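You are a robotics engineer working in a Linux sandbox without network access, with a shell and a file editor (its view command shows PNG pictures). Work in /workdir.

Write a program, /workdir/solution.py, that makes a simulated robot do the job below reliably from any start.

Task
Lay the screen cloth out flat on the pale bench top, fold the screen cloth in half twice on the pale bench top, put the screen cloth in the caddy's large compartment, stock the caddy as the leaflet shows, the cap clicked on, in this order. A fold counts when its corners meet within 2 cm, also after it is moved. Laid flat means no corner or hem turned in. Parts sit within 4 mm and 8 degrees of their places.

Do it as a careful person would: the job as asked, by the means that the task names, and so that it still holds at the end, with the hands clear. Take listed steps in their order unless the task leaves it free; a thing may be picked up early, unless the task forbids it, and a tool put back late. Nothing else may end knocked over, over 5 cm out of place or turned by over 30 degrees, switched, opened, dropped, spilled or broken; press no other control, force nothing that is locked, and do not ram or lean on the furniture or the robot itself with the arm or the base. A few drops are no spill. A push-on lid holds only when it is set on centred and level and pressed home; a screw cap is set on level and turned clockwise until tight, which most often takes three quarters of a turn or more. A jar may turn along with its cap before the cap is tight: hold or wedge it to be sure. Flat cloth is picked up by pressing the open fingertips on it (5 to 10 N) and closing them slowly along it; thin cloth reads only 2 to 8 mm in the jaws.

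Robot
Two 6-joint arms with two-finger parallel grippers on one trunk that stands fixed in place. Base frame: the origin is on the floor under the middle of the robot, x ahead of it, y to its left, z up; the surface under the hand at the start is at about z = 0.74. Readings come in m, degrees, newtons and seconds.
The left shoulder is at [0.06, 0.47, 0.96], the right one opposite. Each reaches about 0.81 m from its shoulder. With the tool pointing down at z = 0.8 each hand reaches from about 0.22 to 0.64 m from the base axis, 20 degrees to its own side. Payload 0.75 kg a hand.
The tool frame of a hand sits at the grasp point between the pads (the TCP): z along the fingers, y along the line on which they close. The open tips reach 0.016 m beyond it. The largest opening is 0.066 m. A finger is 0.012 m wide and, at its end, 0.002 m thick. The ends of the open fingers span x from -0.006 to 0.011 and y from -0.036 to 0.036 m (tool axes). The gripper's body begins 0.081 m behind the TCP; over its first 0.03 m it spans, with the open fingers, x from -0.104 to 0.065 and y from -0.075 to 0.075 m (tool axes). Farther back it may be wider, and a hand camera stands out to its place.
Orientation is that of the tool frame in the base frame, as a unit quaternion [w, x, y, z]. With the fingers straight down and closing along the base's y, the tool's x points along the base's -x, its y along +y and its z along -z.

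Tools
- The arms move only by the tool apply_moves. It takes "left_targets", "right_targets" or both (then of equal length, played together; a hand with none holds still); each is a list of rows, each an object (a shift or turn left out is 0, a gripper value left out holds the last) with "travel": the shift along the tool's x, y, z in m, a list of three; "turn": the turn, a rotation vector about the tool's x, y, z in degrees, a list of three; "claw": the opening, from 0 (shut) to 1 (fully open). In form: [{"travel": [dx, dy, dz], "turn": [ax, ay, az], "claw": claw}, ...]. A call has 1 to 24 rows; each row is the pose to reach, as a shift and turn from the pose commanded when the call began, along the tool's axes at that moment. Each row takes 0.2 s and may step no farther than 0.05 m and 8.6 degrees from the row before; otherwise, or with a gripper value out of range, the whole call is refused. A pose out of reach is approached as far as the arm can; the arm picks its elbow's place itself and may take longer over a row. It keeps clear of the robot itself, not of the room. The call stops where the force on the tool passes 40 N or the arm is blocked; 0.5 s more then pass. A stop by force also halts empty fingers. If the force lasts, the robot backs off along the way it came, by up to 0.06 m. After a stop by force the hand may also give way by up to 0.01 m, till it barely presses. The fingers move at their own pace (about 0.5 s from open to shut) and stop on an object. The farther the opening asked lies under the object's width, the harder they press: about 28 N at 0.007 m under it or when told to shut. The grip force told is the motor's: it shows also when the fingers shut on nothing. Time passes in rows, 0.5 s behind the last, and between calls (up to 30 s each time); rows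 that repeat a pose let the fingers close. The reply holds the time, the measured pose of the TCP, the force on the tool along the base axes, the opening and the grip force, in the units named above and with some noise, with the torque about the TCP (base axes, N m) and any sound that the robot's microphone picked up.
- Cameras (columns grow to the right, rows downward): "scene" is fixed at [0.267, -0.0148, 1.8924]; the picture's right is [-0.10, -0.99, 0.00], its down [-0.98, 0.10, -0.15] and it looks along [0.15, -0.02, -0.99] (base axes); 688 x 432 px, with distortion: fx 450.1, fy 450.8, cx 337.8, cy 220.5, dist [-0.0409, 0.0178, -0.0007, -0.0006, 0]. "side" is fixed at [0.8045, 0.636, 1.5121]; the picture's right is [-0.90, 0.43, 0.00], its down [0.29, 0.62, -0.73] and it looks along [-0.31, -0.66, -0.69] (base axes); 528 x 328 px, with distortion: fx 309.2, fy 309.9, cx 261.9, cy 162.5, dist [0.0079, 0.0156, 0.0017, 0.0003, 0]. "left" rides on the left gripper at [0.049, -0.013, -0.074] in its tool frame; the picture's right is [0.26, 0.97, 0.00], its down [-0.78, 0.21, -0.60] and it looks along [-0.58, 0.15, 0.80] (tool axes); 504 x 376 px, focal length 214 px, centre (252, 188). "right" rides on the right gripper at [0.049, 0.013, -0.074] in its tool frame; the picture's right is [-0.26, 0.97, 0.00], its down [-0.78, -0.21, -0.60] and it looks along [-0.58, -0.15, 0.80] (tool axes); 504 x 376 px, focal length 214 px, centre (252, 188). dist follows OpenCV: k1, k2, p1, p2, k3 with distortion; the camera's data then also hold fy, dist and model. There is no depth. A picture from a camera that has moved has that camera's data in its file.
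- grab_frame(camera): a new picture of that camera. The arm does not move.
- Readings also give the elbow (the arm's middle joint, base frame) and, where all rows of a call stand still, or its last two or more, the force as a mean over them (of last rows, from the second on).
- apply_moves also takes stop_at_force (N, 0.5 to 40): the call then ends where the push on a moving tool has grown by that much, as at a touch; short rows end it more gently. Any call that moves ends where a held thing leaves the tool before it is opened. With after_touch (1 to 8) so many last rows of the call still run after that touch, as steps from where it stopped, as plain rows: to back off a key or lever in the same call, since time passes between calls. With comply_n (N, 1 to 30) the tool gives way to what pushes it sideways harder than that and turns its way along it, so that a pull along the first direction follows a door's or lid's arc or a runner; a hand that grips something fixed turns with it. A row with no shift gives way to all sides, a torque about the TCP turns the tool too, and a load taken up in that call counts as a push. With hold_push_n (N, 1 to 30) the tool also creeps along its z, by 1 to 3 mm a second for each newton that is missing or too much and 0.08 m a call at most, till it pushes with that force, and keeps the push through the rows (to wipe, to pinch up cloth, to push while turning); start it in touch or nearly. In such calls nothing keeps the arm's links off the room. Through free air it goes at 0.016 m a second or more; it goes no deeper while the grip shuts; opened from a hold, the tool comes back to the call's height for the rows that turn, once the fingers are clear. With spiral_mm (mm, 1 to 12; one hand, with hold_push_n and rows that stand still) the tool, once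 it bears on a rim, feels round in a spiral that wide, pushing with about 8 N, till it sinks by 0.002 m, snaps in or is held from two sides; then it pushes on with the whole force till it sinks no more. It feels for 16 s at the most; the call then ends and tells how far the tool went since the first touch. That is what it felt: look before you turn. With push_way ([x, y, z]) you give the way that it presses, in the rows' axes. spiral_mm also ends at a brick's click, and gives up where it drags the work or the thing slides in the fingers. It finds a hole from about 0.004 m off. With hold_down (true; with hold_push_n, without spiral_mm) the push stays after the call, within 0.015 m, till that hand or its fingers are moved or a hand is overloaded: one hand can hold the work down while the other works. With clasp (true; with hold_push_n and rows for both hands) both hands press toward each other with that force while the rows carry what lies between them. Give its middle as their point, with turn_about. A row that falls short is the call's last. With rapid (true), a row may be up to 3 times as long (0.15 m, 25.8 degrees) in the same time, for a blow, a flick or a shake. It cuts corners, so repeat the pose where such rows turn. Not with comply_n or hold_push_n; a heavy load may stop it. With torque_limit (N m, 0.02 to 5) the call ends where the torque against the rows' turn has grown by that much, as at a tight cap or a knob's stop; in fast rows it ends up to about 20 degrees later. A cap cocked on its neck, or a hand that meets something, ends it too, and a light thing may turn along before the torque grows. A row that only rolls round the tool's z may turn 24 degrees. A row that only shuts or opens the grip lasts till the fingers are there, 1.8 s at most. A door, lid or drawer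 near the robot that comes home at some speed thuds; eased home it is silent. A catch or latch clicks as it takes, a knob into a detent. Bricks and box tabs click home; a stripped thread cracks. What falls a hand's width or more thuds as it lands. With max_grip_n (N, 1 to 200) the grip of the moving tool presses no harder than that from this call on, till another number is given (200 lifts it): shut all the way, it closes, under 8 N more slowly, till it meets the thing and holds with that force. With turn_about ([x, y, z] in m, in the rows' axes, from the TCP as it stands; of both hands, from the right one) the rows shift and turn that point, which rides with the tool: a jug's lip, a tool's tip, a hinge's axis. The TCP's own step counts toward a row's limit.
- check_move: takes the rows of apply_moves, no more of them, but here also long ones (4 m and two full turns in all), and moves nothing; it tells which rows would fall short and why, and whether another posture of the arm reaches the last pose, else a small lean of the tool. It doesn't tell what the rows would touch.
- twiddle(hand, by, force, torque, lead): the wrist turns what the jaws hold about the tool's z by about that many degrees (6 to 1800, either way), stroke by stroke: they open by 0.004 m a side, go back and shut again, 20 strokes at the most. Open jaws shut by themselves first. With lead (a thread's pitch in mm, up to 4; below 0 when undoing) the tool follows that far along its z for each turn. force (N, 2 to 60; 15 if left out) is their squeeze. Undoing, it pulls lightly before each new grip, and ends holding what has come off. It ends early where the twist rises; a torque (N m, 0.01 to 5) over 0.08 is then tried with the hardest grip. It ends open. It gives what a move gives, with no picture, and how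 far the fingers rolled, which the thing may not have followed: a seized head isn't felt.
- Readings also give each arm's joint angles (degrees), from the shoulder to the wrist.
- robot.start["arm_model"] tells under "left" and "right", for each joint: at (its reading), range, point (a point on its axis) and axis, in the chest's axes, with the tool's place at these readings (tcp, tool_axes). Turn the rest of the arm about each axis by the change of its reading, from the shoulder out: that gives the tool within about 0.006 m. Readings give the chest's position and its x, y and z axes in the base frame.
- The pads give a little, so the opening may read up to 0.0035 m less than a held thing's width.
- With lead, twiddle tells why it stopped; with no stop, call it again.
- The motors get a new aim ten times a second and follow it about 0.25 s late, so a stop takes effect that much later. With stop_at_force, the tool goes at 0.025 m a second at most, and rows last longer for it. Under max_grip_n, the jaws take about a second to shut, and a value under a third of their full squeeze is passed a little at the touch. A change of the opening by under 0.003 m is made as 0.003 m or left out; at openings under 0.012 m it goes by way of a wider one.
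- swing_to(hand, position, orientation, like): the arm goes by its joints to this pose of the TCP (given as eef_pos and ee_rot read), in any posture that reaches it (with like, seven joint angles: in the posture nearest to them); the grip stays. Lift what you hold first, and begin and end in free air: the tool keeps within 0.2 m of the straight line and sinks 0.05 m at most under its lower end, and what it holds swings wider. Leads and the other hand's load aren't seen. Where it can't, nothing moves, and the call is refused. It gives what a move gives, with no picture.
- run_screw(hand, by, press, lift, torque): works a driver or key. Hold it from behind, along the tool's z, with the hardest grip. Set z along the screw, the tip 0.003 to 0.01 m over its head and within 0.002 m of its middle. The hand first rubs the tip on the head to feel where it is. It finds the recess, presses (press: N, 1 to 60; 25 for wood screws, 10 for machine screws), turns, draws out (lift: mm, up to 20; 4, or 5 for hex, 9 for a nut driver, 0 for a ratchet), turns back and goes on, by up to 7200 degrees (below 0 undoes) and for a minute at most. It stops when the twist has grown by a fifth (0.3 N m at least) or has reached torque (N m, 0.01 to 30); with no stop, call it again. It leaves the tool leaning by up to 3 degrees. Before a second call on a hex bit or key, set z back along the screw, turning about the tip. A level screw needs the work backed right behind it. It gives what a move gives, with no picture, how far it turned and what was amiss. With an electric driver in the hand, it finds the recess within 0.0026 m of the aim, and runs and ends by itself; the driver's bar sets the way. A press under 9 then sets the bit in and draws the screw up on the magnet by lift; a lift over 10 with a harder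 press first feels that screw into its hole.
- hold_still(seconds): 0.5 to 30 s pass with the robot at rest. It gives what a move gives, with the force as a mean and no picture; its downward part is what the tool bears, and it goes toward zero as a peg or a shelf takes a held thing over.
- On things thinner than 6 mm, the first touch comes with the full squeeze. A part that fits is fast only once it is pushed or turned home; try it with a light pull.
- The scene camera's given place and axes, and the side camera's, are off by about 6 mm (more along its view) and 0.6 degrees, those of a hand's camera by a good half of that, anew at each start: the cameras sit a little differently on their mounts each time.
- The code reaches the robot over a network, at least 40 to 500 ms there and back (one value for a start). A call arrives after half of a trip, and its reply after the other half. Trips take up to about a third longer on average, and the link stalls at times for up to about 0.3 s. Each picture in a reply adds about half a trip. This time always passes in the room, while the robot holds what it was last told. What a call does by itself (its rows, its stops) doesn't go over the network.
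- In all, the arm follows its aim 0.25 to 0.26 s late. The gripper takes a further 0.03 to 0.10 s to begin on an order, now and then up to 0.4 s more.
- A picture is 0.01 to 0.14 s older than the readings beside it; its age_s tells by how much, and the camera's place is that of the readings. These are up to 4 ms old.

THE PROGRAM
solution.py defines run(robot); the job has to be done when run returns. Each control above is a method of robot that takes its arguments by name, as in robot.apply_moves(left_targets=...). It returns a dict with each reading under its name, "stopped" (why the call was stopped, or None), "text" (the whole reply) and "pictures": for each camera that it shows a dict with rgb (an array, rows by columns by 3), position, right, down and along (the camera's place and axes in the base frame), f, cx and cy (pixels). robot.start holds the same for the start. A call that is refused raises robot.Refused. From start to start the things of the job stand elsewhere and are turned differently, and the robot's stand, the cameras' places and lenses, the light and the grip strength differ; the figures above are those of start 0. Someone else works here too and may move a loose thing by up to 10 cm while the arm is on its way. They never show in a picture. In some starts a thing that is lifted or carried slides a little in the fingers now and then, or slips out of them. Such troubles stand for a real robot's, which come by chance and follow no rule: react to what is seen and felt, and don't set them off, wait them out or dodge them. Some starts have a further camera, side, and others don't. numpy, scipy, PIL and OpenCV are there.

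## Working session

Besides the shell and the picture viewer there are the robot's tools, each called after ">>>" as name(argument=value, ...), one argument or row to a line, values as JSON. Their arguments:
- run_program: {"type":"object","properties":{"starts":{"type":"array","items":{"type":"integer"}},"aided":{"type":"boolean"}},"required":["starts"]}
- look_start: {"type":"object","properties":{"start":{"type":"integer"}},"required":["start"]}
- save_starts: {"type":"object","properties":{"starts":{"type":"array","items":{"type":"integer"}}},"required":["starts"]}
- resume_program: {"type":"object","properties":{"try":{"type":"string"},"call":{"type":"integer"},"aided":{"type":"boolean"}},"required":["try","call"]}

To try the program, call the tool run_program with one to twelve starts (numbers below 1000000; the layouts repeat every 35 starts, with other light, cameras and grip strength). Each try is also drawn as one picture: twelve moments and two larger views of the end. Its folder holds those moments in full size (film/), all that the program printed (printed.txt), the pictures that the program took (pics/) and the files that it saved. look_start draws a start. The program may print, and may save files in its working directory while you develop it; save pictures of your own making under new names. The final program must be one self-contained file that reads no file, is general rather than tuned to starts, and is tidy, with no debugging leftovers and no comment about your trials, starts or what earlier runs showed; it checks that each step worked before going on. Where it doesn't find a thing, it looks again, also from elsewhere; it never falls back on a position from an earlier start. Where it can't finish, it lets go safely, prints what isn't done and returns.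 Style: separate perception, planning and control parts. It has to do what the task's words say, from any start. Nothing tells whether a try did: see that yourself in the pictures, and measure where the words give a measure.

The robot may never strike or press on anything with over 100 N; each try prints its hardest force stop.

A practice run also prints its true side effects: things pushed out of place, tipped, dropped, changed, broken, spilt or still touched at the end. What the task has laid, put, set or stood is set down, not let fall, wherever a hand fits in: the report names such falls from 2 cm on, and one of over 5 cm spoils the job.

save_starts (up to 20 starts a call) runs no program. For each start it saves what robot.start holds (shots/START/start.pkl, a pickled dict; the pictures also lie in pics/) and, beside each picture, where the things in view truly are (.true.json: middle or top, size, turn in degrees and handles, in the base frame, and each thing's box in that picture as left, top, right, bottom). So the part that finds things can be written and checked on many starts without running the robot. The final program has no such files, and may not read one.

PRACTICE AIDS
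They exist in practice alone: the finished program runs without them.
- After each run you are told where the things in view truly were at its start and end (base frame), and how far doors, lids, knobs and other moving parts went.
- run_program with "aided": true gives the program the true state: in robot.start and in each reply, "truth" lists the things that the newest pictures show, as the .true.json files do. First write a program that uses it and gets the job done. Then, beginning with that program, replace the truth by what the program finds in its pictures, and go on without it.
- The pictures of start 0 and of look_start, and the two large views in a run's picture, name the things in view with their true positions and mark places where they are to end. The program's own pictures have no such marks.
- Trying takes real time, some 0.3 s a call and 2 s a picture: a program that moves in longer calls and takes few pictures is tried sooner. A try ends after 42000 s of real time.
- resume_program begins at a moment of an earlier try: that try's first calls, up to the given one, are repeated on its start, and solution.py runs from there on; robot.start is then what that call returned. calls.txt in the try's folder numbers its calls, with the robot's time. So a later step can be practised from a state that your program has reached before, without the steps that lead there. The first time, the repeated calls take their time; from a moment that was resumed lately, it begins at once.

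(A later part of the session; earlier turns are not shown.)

>>> run_program(
  starts=[0,2,5,8,9,11,13,15,16,18,20,24],
  aided=true,
)

```text
start 0: the program ran to its end; ended at 1152 s after 511 calls; force stops 0; side effects: none; picture: runs/055_start0/film.png
truly, at the start (base frame, m): screen cloth middle [0.488, 0.124, 0.759], its own corners [[0.597, 0.109, 0.745], [0.553, 0.144, 0.741], [0.482, 0.215, 0.745], [0.432, -0.009, 0.767]], 31% lying open; pale bench top top [0.645, -0.14, 0.74], turned 90.0 degrees; caddy's large compartment top [0.464, -0.435, 0.744], turned -90.0 degrees; screen cleaner middle [0.41, 0.305, 0.799], turned 159.0 degrees; dusting brush middle [0.33, 0.185, 0.8], turned -90.0 degrees; swab tube middle [0.348, 0.106, 0.789], turned -46.0 degrees; air bulb middle [0.304, -0.095, 0.801], turned -39.0 degrees; pump cap middle [0.425, 0.205, 0.755], turned 130.0 degrees; supplies tray middle [0.33, 0.18, 0.749], turned -90.0 degrees
truly, at the end (base frame, m): screen cloth middle [0.465, -0.425, 0.749], its own corners [[0.538, -0.361, 0.745], [0.519, -0.343, 0.747], [0.531, -0.346, 0.752], [0.531, -0.358, 0.761]], 27% lying open; pale bench top top [0.645, -0.14, 0.74], turned 90.0 degrees; caddy's large compartment top [0.464, -0.435, 0.744], turned -90.0 degrees; screen cleaner middle [0.603, -0.359, 0.803], turned 97.0 degrees; dusting brush middle [0.603, -0.407, 0.8], turned -106.0 degrees; swab tube middle [0.346, 0.413, 0.785], turned -16.0 degrees; air bulb middle [0.521, 0.374, 0.801], turned 6.0 degrees; pump cap middle [0.603, -0.359, 0.852], turned 129.0 degrees; cleaning caddy middle [0.5, -0.435, 0.758], turned -90.0 degrees; caddy leaflet middle [0.84, -0.141, 0.873], turned -89.0 degrees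; supplies tray middle [0.327, 0.18, 0.749], turned -90.0 degrees

start 2: the program ran to its end; ended at 1155 s after 551 calls; force stops 0; side effects: none; picture: runs/055_start2/film.png
truly, at the start (base frame, m): screen cloth middle [0.485, 0.108, 0.76], its own corners [[0.601, 0.103, 0.746], [0.547, 0.123, 0.741], [0.451, 0.196, 0.741], [0.451, 0.051, 0.777]], 27% lying open; pale bench top top [0.645, -0.14, 0.74], turned 90.0 degrees; caddy's large compartment top [0.464, -0.435, 0.744], turned -90.0 degrees; screen cleaner middle [0.498, 0.252, 0.799], turned -54.0 degrees; dusting brush middle [0.326, 0.201, 0.8], turned -95.0 degrees; swab tube middle [0.336, 0.294, 0.789], turned -50.0 degrees; air bulb middle [0.331, 0.047, 0.801], turned -26.0 degrees; pump cap middle [0.311, 0.137, 0.759], turned -80.0 degrees; supplies tray middle [0.325, 0.196, 0.749], turned -95.0 degrees
truly, at the end (base frame, m): screen cloth middle [0.473, -0.426, 0.748], its own corners [[0.546, -0.355, 0.748], [0.538, -0.357, 0.747], [0.545, -0.359, 0.746], [0.541, -0.359, 0.752]], 26% lying open; pale bench top top [0.645, -0.14, 0.74], turned 90.0 degrees; caddy's large compartment top [0.464, -0.435, 0.744], turned -90.0 degrees; screen cleaner middle [0.603, -0.359, 0.803], turned -130.0 degrees; dusting brush middle [0.603, -0.407, 0.8], turned -95.0 degrees; swab tube middle [0.603, -0.45, 0.789], turned -64.0 degrees; air bulb middle [0.364, -0.047, 0.801], turned -11.0 degrees; pump cap middle [0.603, -0.359, 0.852], turned 157.0 degrees; supplies tray middle [0.325, 0.196, 0.749], turned -95.0 degrees

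start 5: the program ran to its end; ended at 1039 s after 458 calls; force stops 0; side effects: none; picture: runs/055_start5/film.png
truly, at the start (base frame, m): screen cloth middle [0.548, 0.201, 0.765], its own corners [[0.627, 0.236, 0.766], [0.569, 0.249, 0.741], [0.439, 0.206, 0.77], [0.611, 0.147, 0.741]], 19% lying open; pale bench top top [0.645, -0.09, 0.74], turned 90.0 degrees; caddy's large compartment top [0.464, -0.385, 0.744], turned -90.0 degrees; screen cleaner middle [0.428, 0.348, 0.799], turned -130.0 degrees; dusting brush middle [0.33, 0.235, 0.8], turned -90.0 degrees; swab tube middle [0.339, 0.404, 0.785], turned 146.0 degrees; air bulb middle [0.422, 0.091, 0.801], turned -162.0 degrees; pump cap middle [0.442, 0.227, 0.755], turned 67.0 degrees; supplies tray middle [0.33, 0.23, 0.749], turned -90.0 degrees
truly, at the end (base frame, m): screen cloth middle [0.428, -0.042, 0.743], its own corners [[0.3, -0.204, 0.741], [0.272, 0.081, 0.741], [0.512, 0.118, 0.741], [0.555, -0.173, 0.747]], 88% lying open; pale bench top top [0.645, -0.09, 0.74], turned 90.0 degrees; caddy's large compartment top [0.464, -0.385, 0.744], turned -90.0 degrees; screen cleaner middle [0.428, 0.348, 0.799], turned -130.0 degrees; dusting brush middle [0.33, 0.235, 0.8], turned -90.0 degrees; swab tube middle [0.339, 0.404, 0.785], turned 146.0 degrees; air bulb middle [0.523, 0.427, 0.801], turned -116.0 degrees; pump cap middle [0.446, 0.466, 0.755], turned 98.0 degrees; supplies tray middle [0.33, 0.23, 0.749], turned -90.0 degrees

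start 8: the program ran to its end; ended at 978 s after 421 calls; force stops 0; side effects: none; picture: runs/055_start8/film.png
truly, at the start (base frame, m): screen cloth middle [0.482, 0.129, 0.761], its own corners [[0.588, 0.13, 0.752], [0.52, 0.164, 0.741], [0.427, 0.138, 0.741], [0.501, 0.018, 0.776]], 23% lying open; pale bench top top [0.595, -0.19, 0.74], turned 90.0 degrees; caddy's large compartment top [0.414, -0.485, 0.744], turned -90.0 degrees; screen cleaner middle [0.449, 0.195, 0.799], turned -136.0 degrees; dusting brush middle [0.28, 0.135, 0.8], turned -90.0 degrees; swab tube middle [0.308, 0.28, 0.785], turned 4.0 degrees; air bulb middle [0.377, 0.016, 0.801], turned 172.0 degrees; pump cap middle [0.275, 0.024, 0.759], turned -177.0 degrees; supplies tray middle [0.28, 0.13, 0.749], turned -90.0 degrees
truly, at the end (base frame, m): screen cloth middle [0.471, -0.075, 0.756], its own corners [[0.429, -0.172, 0.746], [0.473, -0.049, 0.741], [0.448, -0.091, 0.744], [0.452, -0.092, 0.746]], 22% lying open; pale bench top top [0.595, -0.19, 0.74], turned 90.0 degrees; caddy's large compartment top [0.414, -0.485, 0.744], turned -90.0 degrees; screen cleaner middle [0.456, 0.361, 0.799], turned -92.0 degrees; dusting brush middle [0.28, 0.135, 0.8], turned -90.0 degrees; swab tube middle [0.308, 0.28, 0.785], turned 4.0 degrees; air bulb middle [0.414, 0.244, 0.801], turned -158.0 degrees; pump cap middle [0.354, 0.359, 0.755], turned 108.0 degrees; supplies tray middle [0.28, 0.13, 0.749], turned -90.0 degrees

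start 9: the program ran to its end; ended at 1164 s after 592 calls; force stops 0; side effects: none; picture: runs/055_start9/film.png
truly, at the start (base frame, m): screen cloth middle [0.482, 0.122, 0.765], its own corners [[0.576, 0.095, 0.748], [0.532, 0.139, 0.741], [0.448, 0.236, 0.741], [0.488, 0.082, 0.766]], 21% lying open; pale bench top top [0.645, -0.14, 0.74], turned 90.0 degrees; caddy's large compartment top [0.464, -0.435, 0.744], turned -90.0 degrees; screen cleaner middle [0.533, 0.258, 0.799], turned -3.0 degrees; dusting brush middle [0.317, 0.164, 0.8], turned -85.0 degrees; swab tube middle [0.294, 0.215, 0.789], turned 2.0 degrees; air bulb middle [0.461, 0.013, 0.801], turned -131.0 degrees; pump cap middle [0.401, 0.096, 0.755], turned -105.0 degrees; supplies tray middle [0.317, 0.159, 0.749], turned -85.0 degrees
truly, at the end (base frame, m): screen cloth middle [0.463, -0.424, 0.749], its own corners [[0.54, -0.349, 0.756], [0.509, -0.333, 0.765], [0.522, -0.356, 0.745], [0.531, -0.373, 0.745]], 30% lying open; pale bench top top [0.645, -0.14, 0.74], turned 90.0 degrees; caddy's large compartment top [0.464, -0.435, 0.744], turned -90.0 degrees; screen cleaner middle [0.603, -0.359, 0.803], turned -75.0 degrees; dusting brush middle [0.603, -0.407, 0.8], turned -104.0 degrees; swab tube middle [0.602, -0.45, 0.789], turned 1.0 degrees; air bulb middle [0.381, -0.043, 0.801], turned -143.0 degrees; pump cap middle [0.603, -0.359, 0.852], turned 179.0 degrees; supplies tray middle [0.315, 0.156, 0.749], turned -85.0 degrees

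start 11: the program ran to its end; ended at 1199 s after 657 calls; force stops 0; side effects: none; picture: runs/055_start11/film.png
truly, at the start (base frame, m): screen cloth middle [0.579, 0.223, 0.762], its own corners [[0.665, 0.24, 0.75], [0.604, 0.257, 0.741], [0.519, 0.227, 0.754], [0.619, 0.107, 0.741]], 18% lying open; pale bench top top [0.645, -0.09, 0.74], turned 90.0 degrees; caddy's large compartment top [0.464, -0.385, 0.744], turned -90.0 degrees; screen cleaner middle [0.52, 0.083, 0.799], turned -132.0 degrees; dusting brush middle [0.33, 0.235, 0.8], turned -90.0 degrees; swab tube middle [0.308, 0.333, 0.789], turned -118.0 degrees; air bulb middle [0.362, 0.023, 0.801], turned 88.0 degrees; pump cap middle [0.455, 0.286, 0.755], turned 101.0 degrees; supplies tray middle [0.33, 0.23, 0.749], turned -90.0 degrees
truly, at the end (base frame, m): screen cloth middle [0.458, -0.379, 0.749], its own corners [[0.534, -0.302, 0.746], [0.531, -0.3, 0.745], [0.503, -0.3, 0.745], [0.506, -0.309, 0.745]], 29% lying open; pale bench top top [0.645, -0.09, 0.74], turned 90.0 degrees; caddy's large compartment top [0.464, -0.385, 0.744], turned -90.0 degrees; screen cleaner middle [0.603, -0.309, 0.803], turned 168.0 degrees; dusting brush middle [0.603, -0.356, 0.8], turned -116.0 degrees; swab tube middle [0.603, -0.4, 0.789], turned -132.0 degrees; air bulb middle [0.602, -0.457, 0.805], turned 43.0 degrees; pump cap middle [0.603, -0.309, 0.852], turned 28.0 degrees; cleaning caddy middle [0.5, -0.385, 0.758], turned -90.0 degrees; grey barrel plug middle [0.53, -0.558, 0.745], turned 90.0 degrees; red banana plug middle [0.527, -0.578, 0.745], turned 90.0 degrees; grey test lead middle [0.72, -0.558, 0.742]; caddy leaflet middle [0.809, -0.063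, 0.873], turned -93.0 degrees; yellow banana plug middle [0.527, -0.598, 0.745], turned 90.0 degrees; red test lead middle [0.72, -0.578, 0.742]; black banana plug middle [0.527, -0.618, 0.745], turned 90.0 degrees

start 13: the program ran to its end; ended at 1014 s after 458 calls; force stops 0; side effects: none; picture: runs/055_start13/film.png
truly, at the start (base frame, m): screen cloth middle [0.449, 0.064, 0.76], its own corners [[0.562, 0.034, 0.748], [0.526, 0.066, 0.741], [0.411, 0.156, 0.741], [0.365, -0.052, 0.756]], 31% lying open; pale bench top top [0.645, -0.19, 0.74], turned 90.0 degrees; caddy's large compartment top [0.464, -0.485, 0.744], turned -90.0 degrees; screen cleaner middle [0.316, 0.169, 0.803], turned -154.0 degrees; dusting brush middle [0.326, 0.107, 0.8], turned -91.0 degrees; swab tube middle [0.415, 0.219, 0.785], turned -88.0 degrees; air bulb middle [0.552, -0.05, 0.801], turned -76.0 degrees; pump cap middle [0.551, 0.151, 0.755], turned 159.0 degrees; supplies tray middle [0.326, 0.102, 0.749], turned -91.0 degrees
truly, at the end (base frame, m): screen cloth middle [0.425, -0.166, 0.743], its own corners [[0.33, -0.35, 0.745], [0.59, -0.263, 0.752], [0.522, 0.017, 0.753], [0.288, -0.096, 0.741]], 95% lying open; pale bench top top [0.645, -0.19, 0.74], turned 90.0 degrees; caddy's large compartment top [0.464, -0.485, 0.744], turned -90.0 degrees; screen cleaner middle [0.314, 0.171, 0.803], turned -155.0 degrees; dusting brush middle [0.323, 0.11, 0.8], turned -92.0 degrees; swab tube middle [0.415, 0.219, 0.785], turned -88.0 degrees; air bulb middle [0.537, 0.371, 0.801], turned -61.0 degrees; pump cap middle [0.551, 0.151, 0.755], turned 159.0 degrees; supplies tray middle [0.323, 0.105, 0.749], turned -92.0 degrees

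start 15: the program ran to its end; ended at 999 s after 541 calls; force stops 0; side effects: none; picture: runs/055_start15/film.png
truly, at the start (base frame, m): screen cloth middle [0.544, 0.108, 0.761], its own corners [[0.654, 0.12, 0.746], [0.589, 0.147, 0.741], [0.501, 0.196, 0.741], [0.56, 0.063, 0.765]], 26% lying open; pale bench top top [0.645, -0.14, 0.74], turned 90.0 degrees; caddy's large compartment top [0.464, -0.435, 0.744], turned -90.0 degrees; screen cleaner middle [0.395, 0.246, 0.799], turned 92.0 degrees; dusting brush middle [0.33, 0.185, 0.8], turned -90.0 degrees; swab tube middle [0.311, 0.237, 0.789], turned 68.0 degrees; air bulb middle [0.486, 0.224, 0.801], turned 28.0 degrees; pump cap middle [0.509, -0.031, 0.755], turned -147.0 degrees; supplies tray middle [0.33, 0.18, 0.749], turned -90.0 degrees
truly, at the end (base frame, m): screen cloth middle [0.466, -0.421, 0.748], its own corners [[0.533, -0.347, 0.747], [0.532, -0.352, 0.75], [0.542, -0.36, 0.746], [0.534, -0.346, 0.745]], 27% lying open; pale bench top top [0.645, -0.14, 0.74], turned 90.0 degrees; caddy's large compartment top [0.464, -0.435, 0.744], turned -90.0 degrees; screen cleaner middle [0.603, -0.36, 0.803], turned 18.0 degrees; dusting brush middle [0.603, -0.407, 0.8], turned -79.0 degrees; swab tube middle [0.603, -0.45, 0.789], turned 63.0 degrees; air bulb middle [0.63, -0.472, 0.794], turned -34.0 degrees; pump cap middle [0.603, -0.36, 0.852], turned -91.0 degrees; supplies tray middle [0.33, 0.18, 0.749], turned -90.0 degrees

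start 16: the program ran to its end; ended at 1193 s after 526 calls; force stops 0; side effects: none; picture: runs/055_start16/film.png
truly, at the start (base frame, m): screen cloth middle [0.55, 0.122, 0.759], its own corners [[0.661, 0.113, 0.746], [0.61, 0.147, 0.741], [0.466, 0.17, 0.742], [0.537, -0.005, 0.773]], 28% lying open; pale bench top top [0.645, -0.19, 0.74], turned 90.0 degrees; caddy's large compartment top [0.464, -0.485, 0.744], turned -90.0 degrees; screen cleaner middle [0.504, 0.196, 0.799], turned -27.0 degrees; dusting brush middle [0.306, 0.123, 0.8], turned -90.0 degrees; swab tube middle [0.43, -0.054, 0.785], turned -78.0 degrees; air bulb middle [0.461, 0.066, 0.801], turned -179.0 degrees; pump cap middle [0.509, -0.047, 0.755], turned -10.0 degrees; supplies tray middle [0.306, 0.118, 0.749], turned -90.0 degrees; cleaning caddy middle [0.5, -0.485, 0.758], turned -90.0 degrees; caddy leaflet middle [0.805, -0.217, 0.873], turned -87.0 degrees
truly, at the end (base frame, m): screen cloth middle [0.464, -0.477, 0.749], its own corners [[0.53, -0.409, 0.748], [0.528, -0.412, 0.746], [0.558, -0.422, 0.745], [0.527, -0.41, 0.75]], 27% lying open; pale bench top top [0.645, -0.19, 0.74], turned 90.0 degrees; caddy's large compartment top [0.464, -0.485, 0.744], turned -90.0 degrees; screen cleaner middle [0.604, -0.409, 0.803], turned -27.0 degrees; dusting brush middle [0.301, 0.128, 0.8], turned -93.0 degrees; swab tube middle [0.385, 0.364, 0.785], turned -4.0 degrees; air bulb middle [0.463, 0.246, 0.801], turned 136.0 degrees; pump cap middle [0.424, -0.016, 0.755], turned -86.0 degrees; supplies tray middle [0.301, 0.124, 0.749], turned -93.0 degrees
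truly, parts that move: door lever turns from 0 (shut) to 40 (open) degrees: -0 at the start, -0 to -0 on the way, -0 at the end

start 18: the program ran to its end; ended at 1162 s after 550 calls; force stops 0; side effects: none; picture: runs/055_start18/film.png
truly, at the start (base frame, m): screen cloth middle [0.55, 0.182, 0.757], its own corners [[0.665, 0.164, 0.752], [0.611, 0.192, 0.741], [0.502, 0.275, 0.741], [0.504, 0.053, 0.742]], 30% lying open; pale bench top top [0.695, -0.09, 0.74], turned 90.0 degrees; caddy's large compartment top [0.514, -0.385, 0.744], turned -90.0 degrees; screen cleaner middle [0.561, 0.044, 0.799], turned -12.0 degrees; dusting brush middle [0.368, 0.259, 0.8], turned -90.0 degrees; swab tube middle [0.471, 0.228, 0.785], turned 160.0 degrees; air bulb middle [0.368, 0.158, 0.805], turned -90.0 degrees; pump cap middle [0.473, -0.036, 0.755], turned 38.0 degrees; supplies tray middle [0.368, 0.254, 0.749], turned -90.0 degrees
truly, at the end (base frame, m): screen cloth middle [0.515, -0.375, 0.748], its own corners [[0.579, -0.296, 0.75], [0.582, -0.304, 0.745], [0.576, -0.303, 0.758], [0.572, -0.297, 0.756]], 27% lying open; pale bench top top [0.695, -0.09, 0.74], turned 90.0 degrees; caddy's large compartment top [0.514, -0.385, 0.744], turned -90.0 degrees; screen cleaner middle [0.653, -0.308, 0.803], turned -41.0 degrees; dusting brush middle [0.368, 0.259, 0.8], turned -90.0 degrees; swab tube middle [0.479, 0.463, 0.785], turned -170.0 degrees; air bulb middle [0.358, 0.465, 0.801], turned -44.0 degrees; pump cap middle [0.653, -0.308, 0.852], turned -37.0 degrees; supplies tray middle [0.368, 0.254, 0.749], turned -90.0 degrees

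start 20: the program ran to its end; ended at 962 s after 542 calls; force stops 0; side effects: none; picture: runs/055_start20/film.png
truly, at the start (base frame, m): screen cloth middle [0.515, 0.148, 0.762], its own corners [[0.612, 0.183, 0.747], [0.561, 0.202, 0.741], [0.436, 0.192, 0.741], [0.546, 0.013, 0.748]], 24% lying open; pale bench top top [0.645, -0.14, 0.74], turned 90.0 degrees; caddy's large compartment top [0.464, -0.435, 0.744], turned -90.0 degrees; screen cleaner middle [0.472, -0.044, 0.799], turned 46.0 degrees; dusting brush middle [0.312, 0.182, 0.8], turned -87.0 degrees; swab tube middle [0.419, 0.362, 0.785], turned -159.0 degrees; air bulb middle [0.309, 0.033, 0.801], turned 146.0 degrees; pump cap middle [0.322, 0.261, 0.759], turned -81.0 degrees; supplies tray middle [0.312, 0.177, 0.749], turned -87.0 degrees
truly, at the end (base frame, m): screen cloth middle [0.465, -0.428, 0.748], its own corners [[0.541, -0.367, 0.745], [0.529, -0.362, 0.751], [0.533, -0.355, 0.746], [0.53, -0.352, 0.745]], 27% lying open; pale bench top top [0.645, -0.14, 0.74], turned 90.0 degrees; caddy's large compartment top [0.464, -0.435, 0.744], turned -90.0 degrees; screen cleaner middle [0.604, -0.359, 0.803], turned 27.0 degrees; dusting brush middle [0.603, -0.407, 0.8], turned -105.0 degrees; swab tube middle [0.603, -0.45, 0.789], turned -159.0 degrees; air bulb middle [0.603, -0.507, 0.805], turned -153.0 degrees; pump cap middle [0.604, -0.359, 0.852], turned -2.0 degrees; cleaning caddy middle [0.5, -0.435, 0.758], turned -90.0 degrees; grey barrel plug middle [0.531, -0.608, 0.745], turned 90.0 degrees; red banana plug middle [0.527, -0.628, 0.745], turned 90.0 degrees; caddy leaflet middle [0.843, -0.155, 0.873], turned -99.0 degrees;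 grey test lead middle [0.72, -0.608, 0.742]; yellow banana plug middle [0.527, -0.648, 0.745], turned 90.0 degrees; red test lead middle [0.72, -0.628, 0.742]; black banana plug middle [0.527, -0.668, 0.745], turned 90.0 degrees

start 24: the program ran to its end; ended at 1150 s after 443 calls; force stops 0; side effects: none; picture: runs/055_start24/film.png
truly, at the start (base frame, m): screen cloth middle [0.471, 0.124, 0.76], its own corners [[0.578, 0.102, 0.745], [0.537, 0.136, 0.742], [0.422, 0.21, 0.741], [0.431, -0.008, 0.741]], 29% lying open; pale bench top top [0.645, -0.19, 0.74], turned 90.0 degrees; caddy's large compartment top [0.464, -0.485, 0.744], turned -90.0 degrees; screen cleaner middle [0.43, 0.305, 0.799], turned 41.0 degrees; dusting brush middle [0.336, 0.113, 0.8], turned -92.0 degrees; swab tube middle [0.365, 0.273, 0.785], turned -72.0 degrees; air bulb middle [0.314, 0.028, 0.805], turned 87.0 degrees; pump cap middle [0.497, 0.04, 0.755], turned 147.0 degrees; supplies tray middle [0.335, 0.108, 0.749], turned -92.0 degrees
truly, at the end (base frame, m): screen cloth middle [0.523, -0.147, 0.744], its own corners [[0.579, -0.264, 0.741], [0.614, -0.019, 0.741], [0.362, -0.026, 0.741], [0.416, -0.316, 0.741]], 83% lying open; pale bench top top [0.645, -0.19, 0.74], turned 90.0 degrees; caddy's large compartment top [0.464, -0.485, 0.744], turned -90.0 degrees; screen cleaner middle [0.43, 0.305, 0.799], turned 41.0 degrees; dusting brush middle [0.336, 0.113, 0.8], turned -92.0 degrees; swab tube middle [0.365, 0.273, 0.785], turned -72.0 degrees; air bulb middle [0.323, 0.367, 0.801], turned 132.0 degrees; pump cap middle [0.528, 0.366, 0.755], turned -167.0 degrees; supplies tray middle [0.335, 0.108, 0.749], turned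 -92.0 degrees
```

```bash
cd /workdir/dev; python3 sum5.py 055; cd ..; for n in 0 2 9 11 15 16 18 20 24 8 13 5; do echo "== $n"; grep -h ' TR F1 laid\| TR F2\|LAYERS\|STEP lay\|F2 plan\|carry plan\|MISHAP fold\|MISHAP put' runs/055_start$n/log.txt | cut -c1-170; grep -h 'ridge ' runs/055_start$n/log.txt | awk '{printf "%s ", $5}'; echo; done
```

```text
0 | t248 0:29 1:143 2:147 3:St86 4:Da76 5:p96/4 6:Dt75 7:p96/3 8:p97/4F 9:p98/5F 10:p100/4F 11:100/4F DONE t654
2 | t196 0:26 1:138 2:Sa55 3:X56 4:X56 5:X57 6:Sa43 7:St89 8:p90/8 9:p96/8F 10:p96/8F 11:k96/6F 12:96/6F DONE t597
5 | t182 0:18 1:X18 2:X20 3:X20 4:132 5:139 6:X40 7:X40 8:Sa44 9:St78 10:X84 11:X87 12:X68 13:X90 14:Dt74 15:p92/14 16:p96/16 17:p98/16 18:k98/12 19:Da81 20:p90 21:p89 22:p89 23:p88 24:p92/6 25:p88
8 | t238 0:22 1:139 2:Sa52 3:St83 4:Da73 5:p75 6:p96/9 7:p96/10 8:p98/10 9:k98/6F 10:98/6F DONE t601
9 | t180 0:29 1:X29 2:X29 3:X30 4:131 5:Sa40 6:St89 7:p94/4F 8:p94/4F 9:p96/3F 10:p97/5F 11:sl96/6F 12:96/6F DONE t545
11 | t170 0:18 1:129 2:X30 3:X30 4:X31 5:133 6:Sa42 7:Sa58 8:Dt76 9:p96/11 10:p97/11 11:p99/10 12:k98/9 13:k98/7F 14:98/7F DONE t598
13 | t138 0:29 1:X29 2:Sa47 3:X49 4:X49 5:X51 6:149 7:129 8:145 9:Sa55 10:St85 11:Da73 12:p90 13:p90/19 14:p96/16 15:p98/19 16:k96/18 17:k95/14 18:Dt81 19:p90 20:p91/23 21:p92/31 22:p92/21 23:p93/24 24:p94/23 25:sl96/25 26:k96/16 27:k96/17
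15 | t175 0:25 1:135 2:St56 3:Sa92/12 4:Dt77 5:p97/7F 6:p97/8F 7:p99/8F 8:k98/7F 9:98/8F DONE t446
16 | t289 0:29 1:129 2:Sa35 3:St72 4:Sa85 5:Dt72 6:p90 7:p89 8:p91/13 9:p96/6 10:p94/6 11:p97/5 12:Da74 13:p95/3 14:p96/4 15:p98/3F 16:98/3F DONE t868
18 | t275 0:28 1:140 2:Sa50 3:St87 4:Da73 5:p84 6:p95/8 7:p97/8F 8:p98/19 9:sl96/10 10:k96/5 11:Dt78 12:p92/8 13:p97/6F 14:97/7F DONE t760
20 | t173 0:25 1:St96/12 2:Da77 3:p96/6 4:p97/5F 5:p97/6F 6:p98/6F 7:98/5F DONE t373
24 | t202 0:27 1:St66 2:Sa70 3:St81 4:Da61 5:p74 6:p76 7:p77 8:p77 9:p85 10:p84 11:Dt71 12:p86 13:p88 14:p90/10 15:p89 16:p91/9 17:p91/8 18:Da71 19:p70 20:p72 21:p77 22:p82 23:p80 24:p82
== 0
[274 t654] STEP lay the cloth out flat True [296.1, 296.8]
[288 t690] TR F1 laid u [118 120 124 128] v [-148 -147  150  149] z [ 5  9  4 11] tipz 12 max 298 top 27 w [0.0022, 0.0022]
[296 t711] F2 plan [340.7, -61.7] -26 [30, -12] [[382.0, -61.8], [475.0, -90.2]] -107 [0.0, 0.0]
[330 t781] TR F2 start u [ -98 -114  103   82] v [ -4 -14   7  13] z [11  4  4 10] tipz 24 max 218 top 64 w [0.0029, 0.0038]
[332 t785] TR F2 hang u [-18  -4   4  21] v [ -1 -12  -3  -3] z [61 43 45 62] tipz 168 max 39 top 210 w [0.0029, 0.0038]
[335 t792] TR F2 laid u [ 83 113 110 100] v [ 11 -10   1   0] z [ 1  1  5 14] tipz 17 max 37 top 54 w [0.0032, 0.0038]
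[344 t808] LAYERS u [129 160 157 147] v [75 54 65 65] z [ 1  1  5 14] max 37 top 0.762 share 1.03 [148.9, 158.6]
[344 t808] LAYERS u [129 160 157 147] v [75 54 65 65] z [ 1  1  5 14] max 37 top 0.762 share 1.03 [148.9, 158.6]
[345 t812] carry plan [404.1, -116.5] -106 45
[355 t839] LAYERS u [147 165 161 150] v [73 54 66 66] z [ 5  7 12 21] max 26 top 0.767 share 1.03 [147.0, 160.0]
[355 t839] LAYERS u [147 165 161 150] v [73 54 66 66] z [ 5  7 12 21] max 26 top 0.767 share 1.03 [147.0, 160.0]
0.0032 0.0035 0.0029 0.0038 0.0029 
== 2
[260 t597] STEP lay the cloth out flat True [293.1, 297.1]
[274 t631] TR F1 laid u [123 122 117 125] v [-146 -140  147  155] z [1 7 1 3] tipz 11 max 301 top 26 w [0.0022, 0.0022]
[282 t647] F2 plan [333.2, -86.3] -18 [33, -8] [[359.7, -80.9], [455.3, -96.1]] -99 [0.0, 0.0]
[316 t714] TR F2 start u [-112 -113  111  110] v [-10 -15  -2  -4] z [4 1 1 3] tipz 24 max 224 top 62 w [0.0031, 0.0045]
[318 t717] TR F2 hang u [-12   0   9  13] v [ -3 -15  -6  -7] z [50 47 43 49] tipz 168 max 25 top 209 w [0.0031, 0.0045]
[321 t723] TR F2 laid u [ 93 107 115 114] v [  2 -11  -4  -8] z [5 1 1 5] tipz 14 max 24 top 53 w [0.0031, 0.0045]
[329 t736] LAYERS u [126 142 149 147] v [72 60 68 65] z [5 1 1 5] max 24 top 0.758 share 1.01 [150.7, 151.6]
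[329 t736] LAYERS u [126 142 149 147] v [72 60 68 65] z [5 1 1 5] max 24 top 0.758 share 1.01 [150.7, 151.6]
[330 t740] carry plan [394.9, -125.0] -92 45
[339 t764] LAYERS u [146 149 151 147] v [65 58 66 61] z [ 6  7  8 12] max 8 top 0.761 share 1.03 [151.2, 151.7]
[339 t764] LAYERS u [146 149 151 147] v [65 58 66 61] z [ 6  7  8 12] max 8 top 0.761 share 1.03 [151.2, 151.7]
0.0028 0.0034 0.0031 0.0045 0.0031 
== 9
[248 t545] STEP lay the cloth out flat True [294.2, 295.8]
[262 t578] TR F1 laid u [113 140 128 132] v [-153 -149  143  143] z [1 9 1 3] tipz 11 max 297 top 25 w [0.0025, 0.0027]
[270 t599] F2 plan [348.3, -83.4] -25 [30, -12] [[381.7, -72.2], [475.3, -100.8]] -107 [0.0, 0.0]
[304 t659] TR F2 start u [ -97 -111  138  122] v [  3 -10 -20   5] z [5 1 1 9] tipz 23 max 249 top 55 w [0.0032, 0.0034]
[306 t662] TR F2 hang u [-17  -7   9  28] v [  5  -6 -21  -2] z [66 47 18 36] tipz 170 max 60 top 202 w [0.0032, 0.0034]
[309 t668] TR F2 laid u [ 85 108 143 126] v [  5  -6 -23   3] z [ 1  1  1 14] tipz 13 max 65 top 47 w [0.0034, 0.0034]
[318 t682] LAYERS u [121 145 181 160] v [70 60 47 73] z [ 1  1  1 11] max 65 top 0.765 share 1.15 [151.5, 180.0]
[318 t682] LAYERS u [121 145 181 160] v [70 60 47 73] z [ 1  1  1 11] max 65 top 0.765 share 1.15 [151.5, 180.0]
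[319 t686] carry plan [413.7, -124.6] -101 45
[329 t712] LAYERS u [134 152 175 158] v [68 59 47 78] z [ 5  5 25 16] max 50 top 0.765 share 1.13 [155.0, 168.6]
[329 t712] LAYERS u [134 152 175 158] v [68 59 47 78] z [ 5  5 25 16] max 50 top 0.765 share 1.13 [155.0, 168.6]
0.0081 0.0088 0.0029 0.0034 0.0032 
== 11
[292 t598] STEP lay the cloth out flat True [294.9, 297.3]
[306 t628] TR F1 laid u [130 133 131 133] v [-146 -149  150  143] z [1 1 1 2] tipz 10 max 299 top 25 w [0.0027, 0.0031]
[314 t641] F2 plan [335.3, -61.9] -17 [30, -12] [[330.3, -80.9], [426.7, -96.1]] -99 [0.0, 0.0]
[348 t698] TR F2 start u [-113 -119  126  125] v [-29 -24   0   3] z [3 1 1 3] tipz 21 max 247 top 49 w [0.0048, 0.0039]
[350 t700] TR F2 hang u [-9 -4 -5  1] v [-29 -25  -4   8] z [51 36 36 43] tipz 173 max 39 top 197 w [0.0048, 0.0039]
[353 t705] TR F2 laid u [110 125 128 130] v [-21 -23   3   5] z [1 1 1 1] tipz 12 max 33 top 38 w [0.0048, 0.0037]
[361 t721] LAYERS u [134 149 148 149] v [56 56 82 85] z [1 1 1 2] max 33 top 0.768 share 1.10 [158.0, 171.0]
[361 t721] LAYERS u [134 149 148 149] v [56 56 82 85] z [1 1 1 2] max 33 top 0.768 share 1.10 [158.0, 171.0]
[362 t724] carry plan [364.5, -117.0] -90 45
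[371 t748] LAYERS u [144 153 152 150] v [51 48 76 79] z [5 5 5 6] max 31 top 0.765 share 1.13 [158.2, 170.3]
[371 t748] LAYERS u [144 153 152 150] v [51 48 76 79] z [5 5 5 6] max 31 top 0.765 share 1.13 [158.2, 170.3]
0.0034 0.0037 0.0037 0.0039 0.0048 
== 15
[216 t446] STEP lay the cloth out flat True [295.3, 296.4]
[230 t476] TR F1 laid u [129 132 130 132] v [-146 -143  153  152] z [2 2 1 2] tipz 10 max 299 top 25 w [0.0022, 0.0028]
[238 t490] F2 plan [342.7, -80.2] -27 [36, 0] [[379.2, -68.0], [473.8, -97.0]] -107 [0.0, 0.0]
[250 t514] MISHAP fold it in half again the fingers have not caught the cloth
[257 t525] F2 plan [336.7, -78.4] -26 [36, 0] [[379.0, -68.0], [474.0, -97.0]] -107 [0.0, 0.0]
[291 t584] TR F2 start u [ -98 -113   97   96] v [ 1 -9  0  0] z [1 2 1 3] tipz 22 max 211 top 72 w [0.0032, 0.0038]
[293 t586] TR F2 hang u [-3 -3  0  4] v [ 3 -5 -5 -8] z [66 46 51 59] tipz 168 max 21 top 217 w [0.0032, 0.0038]
[296 t591] TR F2 laid u [ 68 101  99 100] v [19 -1  1 -1] z [4 1 5 5] tipz 16 max 39 top 65 w [0.0032, 0.0038]
[305 t604] LAYERS u [123 157 153 155] v [76 57 59 58] z [5 1 5 5] max 39 top 0.758 share 1.05 [156.9, 160.7]
[305 t604] LAYERS u [123 157 153 155] v [76 57 59 58] z [5 1 5 5] max 39 top 0.758 share 1.05 [156.9, 160.7]
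[306 t607] carry plan [407.5, -133.0] -104 45
[316 t632] LAYERS u [141 155 154 149] v [75 66 65 64] z [ 6  5  7 10] max 16 top 0.761 share 1.03 [152.2, 157.1]
[316 t632] LAYERS u [141 155 154 149] v [75 66 65 64] z [ 6  5  7 10] max 16 top 0.761 share 1.03 [152.2, 157.1]
0.0022 0.003 0.0032 0.0032 0.0038 0.0032 
== 16
[373 t868] STEP lay the cloth out flat True [295.0, 298.2]
[387 t904] TR F1 laid u [117 115 109 130] v [-147 -148  150  149] z [1 2 1 5] tipz 12 max 298 top 27 w [0.0023, 0.0023]
[395 t921] F2 plan [353.8, -71.4] -28 [36, 0] [[368.6, -86.5], [463.4, -115.5]] -107 [0.0, 0.0]
[429 t990] TR F2 start u [-109 -109  115  114] v [ 11 -13 -11 -15] z [6 1 1 4] tipz 22 max 225 top 55 w [0.0031, 0.0039]
[431 t994] TR F2 hang u [-8 -5 26 28] v [ 14  -8 -10 -15] z [52 46 48 51] tipz 171 max 46 top 202 w [0.0031, 0.0039]
[434 t1000] TR F2 laid u [102 115 120 120] v [ 18 -14 -12 -16] z [2 1 2 5] tipz 13 max 38 top 46 w [0.0032, 0.0036]
[443 t1020] LAYERS u [130 147 151 151] v [83 52 54 51] z [1 1 2 5] max 38 top 0.764 share 1.07 [150.5, 170.6]
[443 t1020] LAYERS u [130 147 151 151] v [83 52 54 51] z [1 1 2 5] max 38 top 0.764 share 1.07 [150.5, 170.6]
[444 t1024] carry plan [403.7, -131.1] -101 45
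[454 t1051] LAYERS u [148 154 157 156] v [78 47 48 45] z [ 5  6  8 10] max 34 top 0.77 share 1.07 [151.1, 170.2]
[454 t1051] LAYERS u [148 154 157 156] v [78 47 48 45] z [ 5  6  8 10] max 34 top 0.77 share 1.07 [151.1, 170.2]
0.0036 0.0034 0.004 0.0039 0.0031 
== 18
[338 t760] STEP lay the cloth out flat True [292.7, 295.7]
[353 t796] TR F1 laid u [133 137 126 135] v [-143 -150  151  148] z [3 5 1 1] tipz 11 max 302 top 26 w [0.0025, 0.0027]
[361 t812] F2 plan [362.0, -62.2] -19 [33, -8] [[386.7, -61.8], [479.3, -90.2]] -107 [0.0, 0.0]
[395 t875] TR F2 start u [-100 -112  112  110] v [ -1 -11 -12 -11] z [3 1 6 9] tipz 21 max 224 top 65 w [0.003, 0.004]
[397 t878] TR F2 hang u [-11  -8   6  16] v [  4  -3 -10  -9] z [60 44 47 54] tipz 170 max 31 top 213 w [0.003, 0.004]
[400 t884] TR F2 laid u [ 89 112 114 106] v [12  3 -5 -3] z [ 1  1  6 12] tipz 17 max 30 top 55 w [0.003, 0.004]
[409 t898] LAYERS u [131 154 157 148] v [87 80 71 75] z [ 1  1  7 13] max 30 top 0.775 share 1.02 [149.1, 159.4]
[409 t898] LAYERS u [131 154 157 148] v [87 80 71 75] z [ 1  1  7 13] max 30 top 0.775 share 1.02 [149.1, 159.4]
[410 t903] carry plan [404.7, -115.0] -102 45
[420 t929] LAYERS u [144 152 152 145] v [78 75 68 72] z [ 5 10 16 18] max 16 top 0.763 share 1.01 [148.6, 154.2]
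[420 t929] LAYERS u [144 152 152 145] v [78 75 68 72] z [ 5 10 16 18] max 16 top 0.763 share 1.01 [148.6, 154.2]
0.003 0.0032 0.0035 0.004 0.003 
== 20
[188 t373] STEP lay the cloth out flat True [292.4, 295.8]
[202 t403] TR F1 laid u [135 130 131 136] v [-150 -142  147  149] z [1 3 4 6] tipz 9 max 298 top 25 w [0.0026, 0.0026]
[210 t417] F2 plan [340.5, -59.5] -28 [36, 0] [[362.3, -93.1], [461.7, -108.9]] -99 [0.0, 0.0]
[244 t473] TR F2 start u [ -98 -105  100   96] v [ 3 -8  6  1] z [4 9 1 3] tipz 22 max 206 top 67 w [0.0032, 0.0042]
[246 t475] TR F2 hang u [-17 -15   4   5] v [12  0  6  0] z [63 51 52 63] tipz 170 max 25 top 211 w [0.0032, 0.0042]
[249 t480] TR F2 laid u [ 81 106 102 103] v [15 -4  2 -5] z [1 1 2 3] tipz 15 max 30 top 61 w [0.0032, 0.0042]
[257 t492] LAYERS u [128 154 150 152] v [85 69 74 67] z [1 1 2 3] max 30 top 0.763 share 1.02 [152.6, 156.3]
[257 t492] LAYERS u [128 154 150 152] v [85 69 74 67] z [1 1 2 3] max 30 top 0.763 share 1.02 [152.6, 156.3]
[258 t495] carry plan [398.3, -153.0] -94 45
[267 t518] LAYERS u [147 161 159 151] v [74 63 66 62] z [ 5  5  6 11] max 19 top 0.763 share 1.05 [151.0, 160.0]
[267 t518] LAYERS u [147 161 159 151] v [74 63 66 62] z [ 5  5  6 11] max 19 top 0.763 share 1.05 [151.0, 160.0]
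0.0035 0.0032 0.0029 0.0042 0.0032 
== 24

== 8
[257 t601] STEP lay the cloth out flat True [295.2, 296.2]
[271 t636] TR F1 laid u [127 110 125 130] v [-147 -157  147  139] z [1 8 1 3] tipz 11 max 305 top 25 w [0.0024, 0.0027]
[278 t648] MISHAP fold it in half the cloth does not lie as it should

== 13

== 5
```

```bash
cd /workdir; ls; wc -l src/*.py; ls dev; ls -d */ | head -50
```

```text
dev
pics
runs
shots
solution.py
src
start0
view
    27 src/00_head.py
   289 src/10_geometry.py
    76 src/20_percept_base.py
   197 src/21_calibration.py
   171 src/22_cloth_view.py
   339 src/23_things_view.py
   150 src/24_bench.py
    84 src/30_plan_base.py
   214 src/31_plan_hands.py
   209 src/32_plan_parts.py
   245 src/33_plan_cloth.py
    93 src/34_plan_folds.py
   268 src/50_control.py
   167 src/51_cloth_skills.py
   217 src/52_part_skills.py
    35 src/60_setup.py
   168 src/62_part_jobs.py
   164 src/63_cloth_jobs.py
    72 src/64_fold_jobs.py
    42 src/70_run.py
  3227 total
a1.py
a10.py
a11.py
a12.py
a13.py
a14.py
a15.py
a16.py
a17.py
a18.py
a19.py
a2.py
a20.py
a21.py
a22.py
a23.py
a24.py
a25.py
a26.py
a27.py
a28.py
a29.py
a3.py
a4.py
a5.py
a6.py
a7.py
a8.py
a9.py
build.py
c1.py
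calviews.py
d10.py
d9.py
data.py
dbg.py
dry.py
e1.py
e10.py
e11.py
e12.py
e13.py
e14.py
e15.py
e16.py
e17.py
e18.py
e19.py
e2.py
e20.py
e3.py
e30.py
e31.py
e32.py
e33.py
e34.py
e4.py
e40.py
e41.py
e5.py
e6.py
e7.py
e8.py
e9.py
ed.py
eg.py
eh.py
f0.txt
f12.txt
fake.py
fing.py
fit.py
kd.py
kin.py
lag.py
lg.sh
lib.py
lib_old.py
m1.py
m2.py
m3.py
m4.py
m5.py
prof.py
r0.txt
r12.txt
reg.py
reg0.pkl
reg12.pkl
show.py
show2.py
src_051
src_053
src_054
sum4.py
sum5.py
t1.py
t10.py
t2.py
t3.py
t4.py
t5.py
t6.py
t7.py
t8.py
t9.py
tcal.py
util.py
views0.pkl
views12.pkl
views3.pkl
x.py
z.py
dev/
pics/
runs/
shots/
src/
start0/
view/
```

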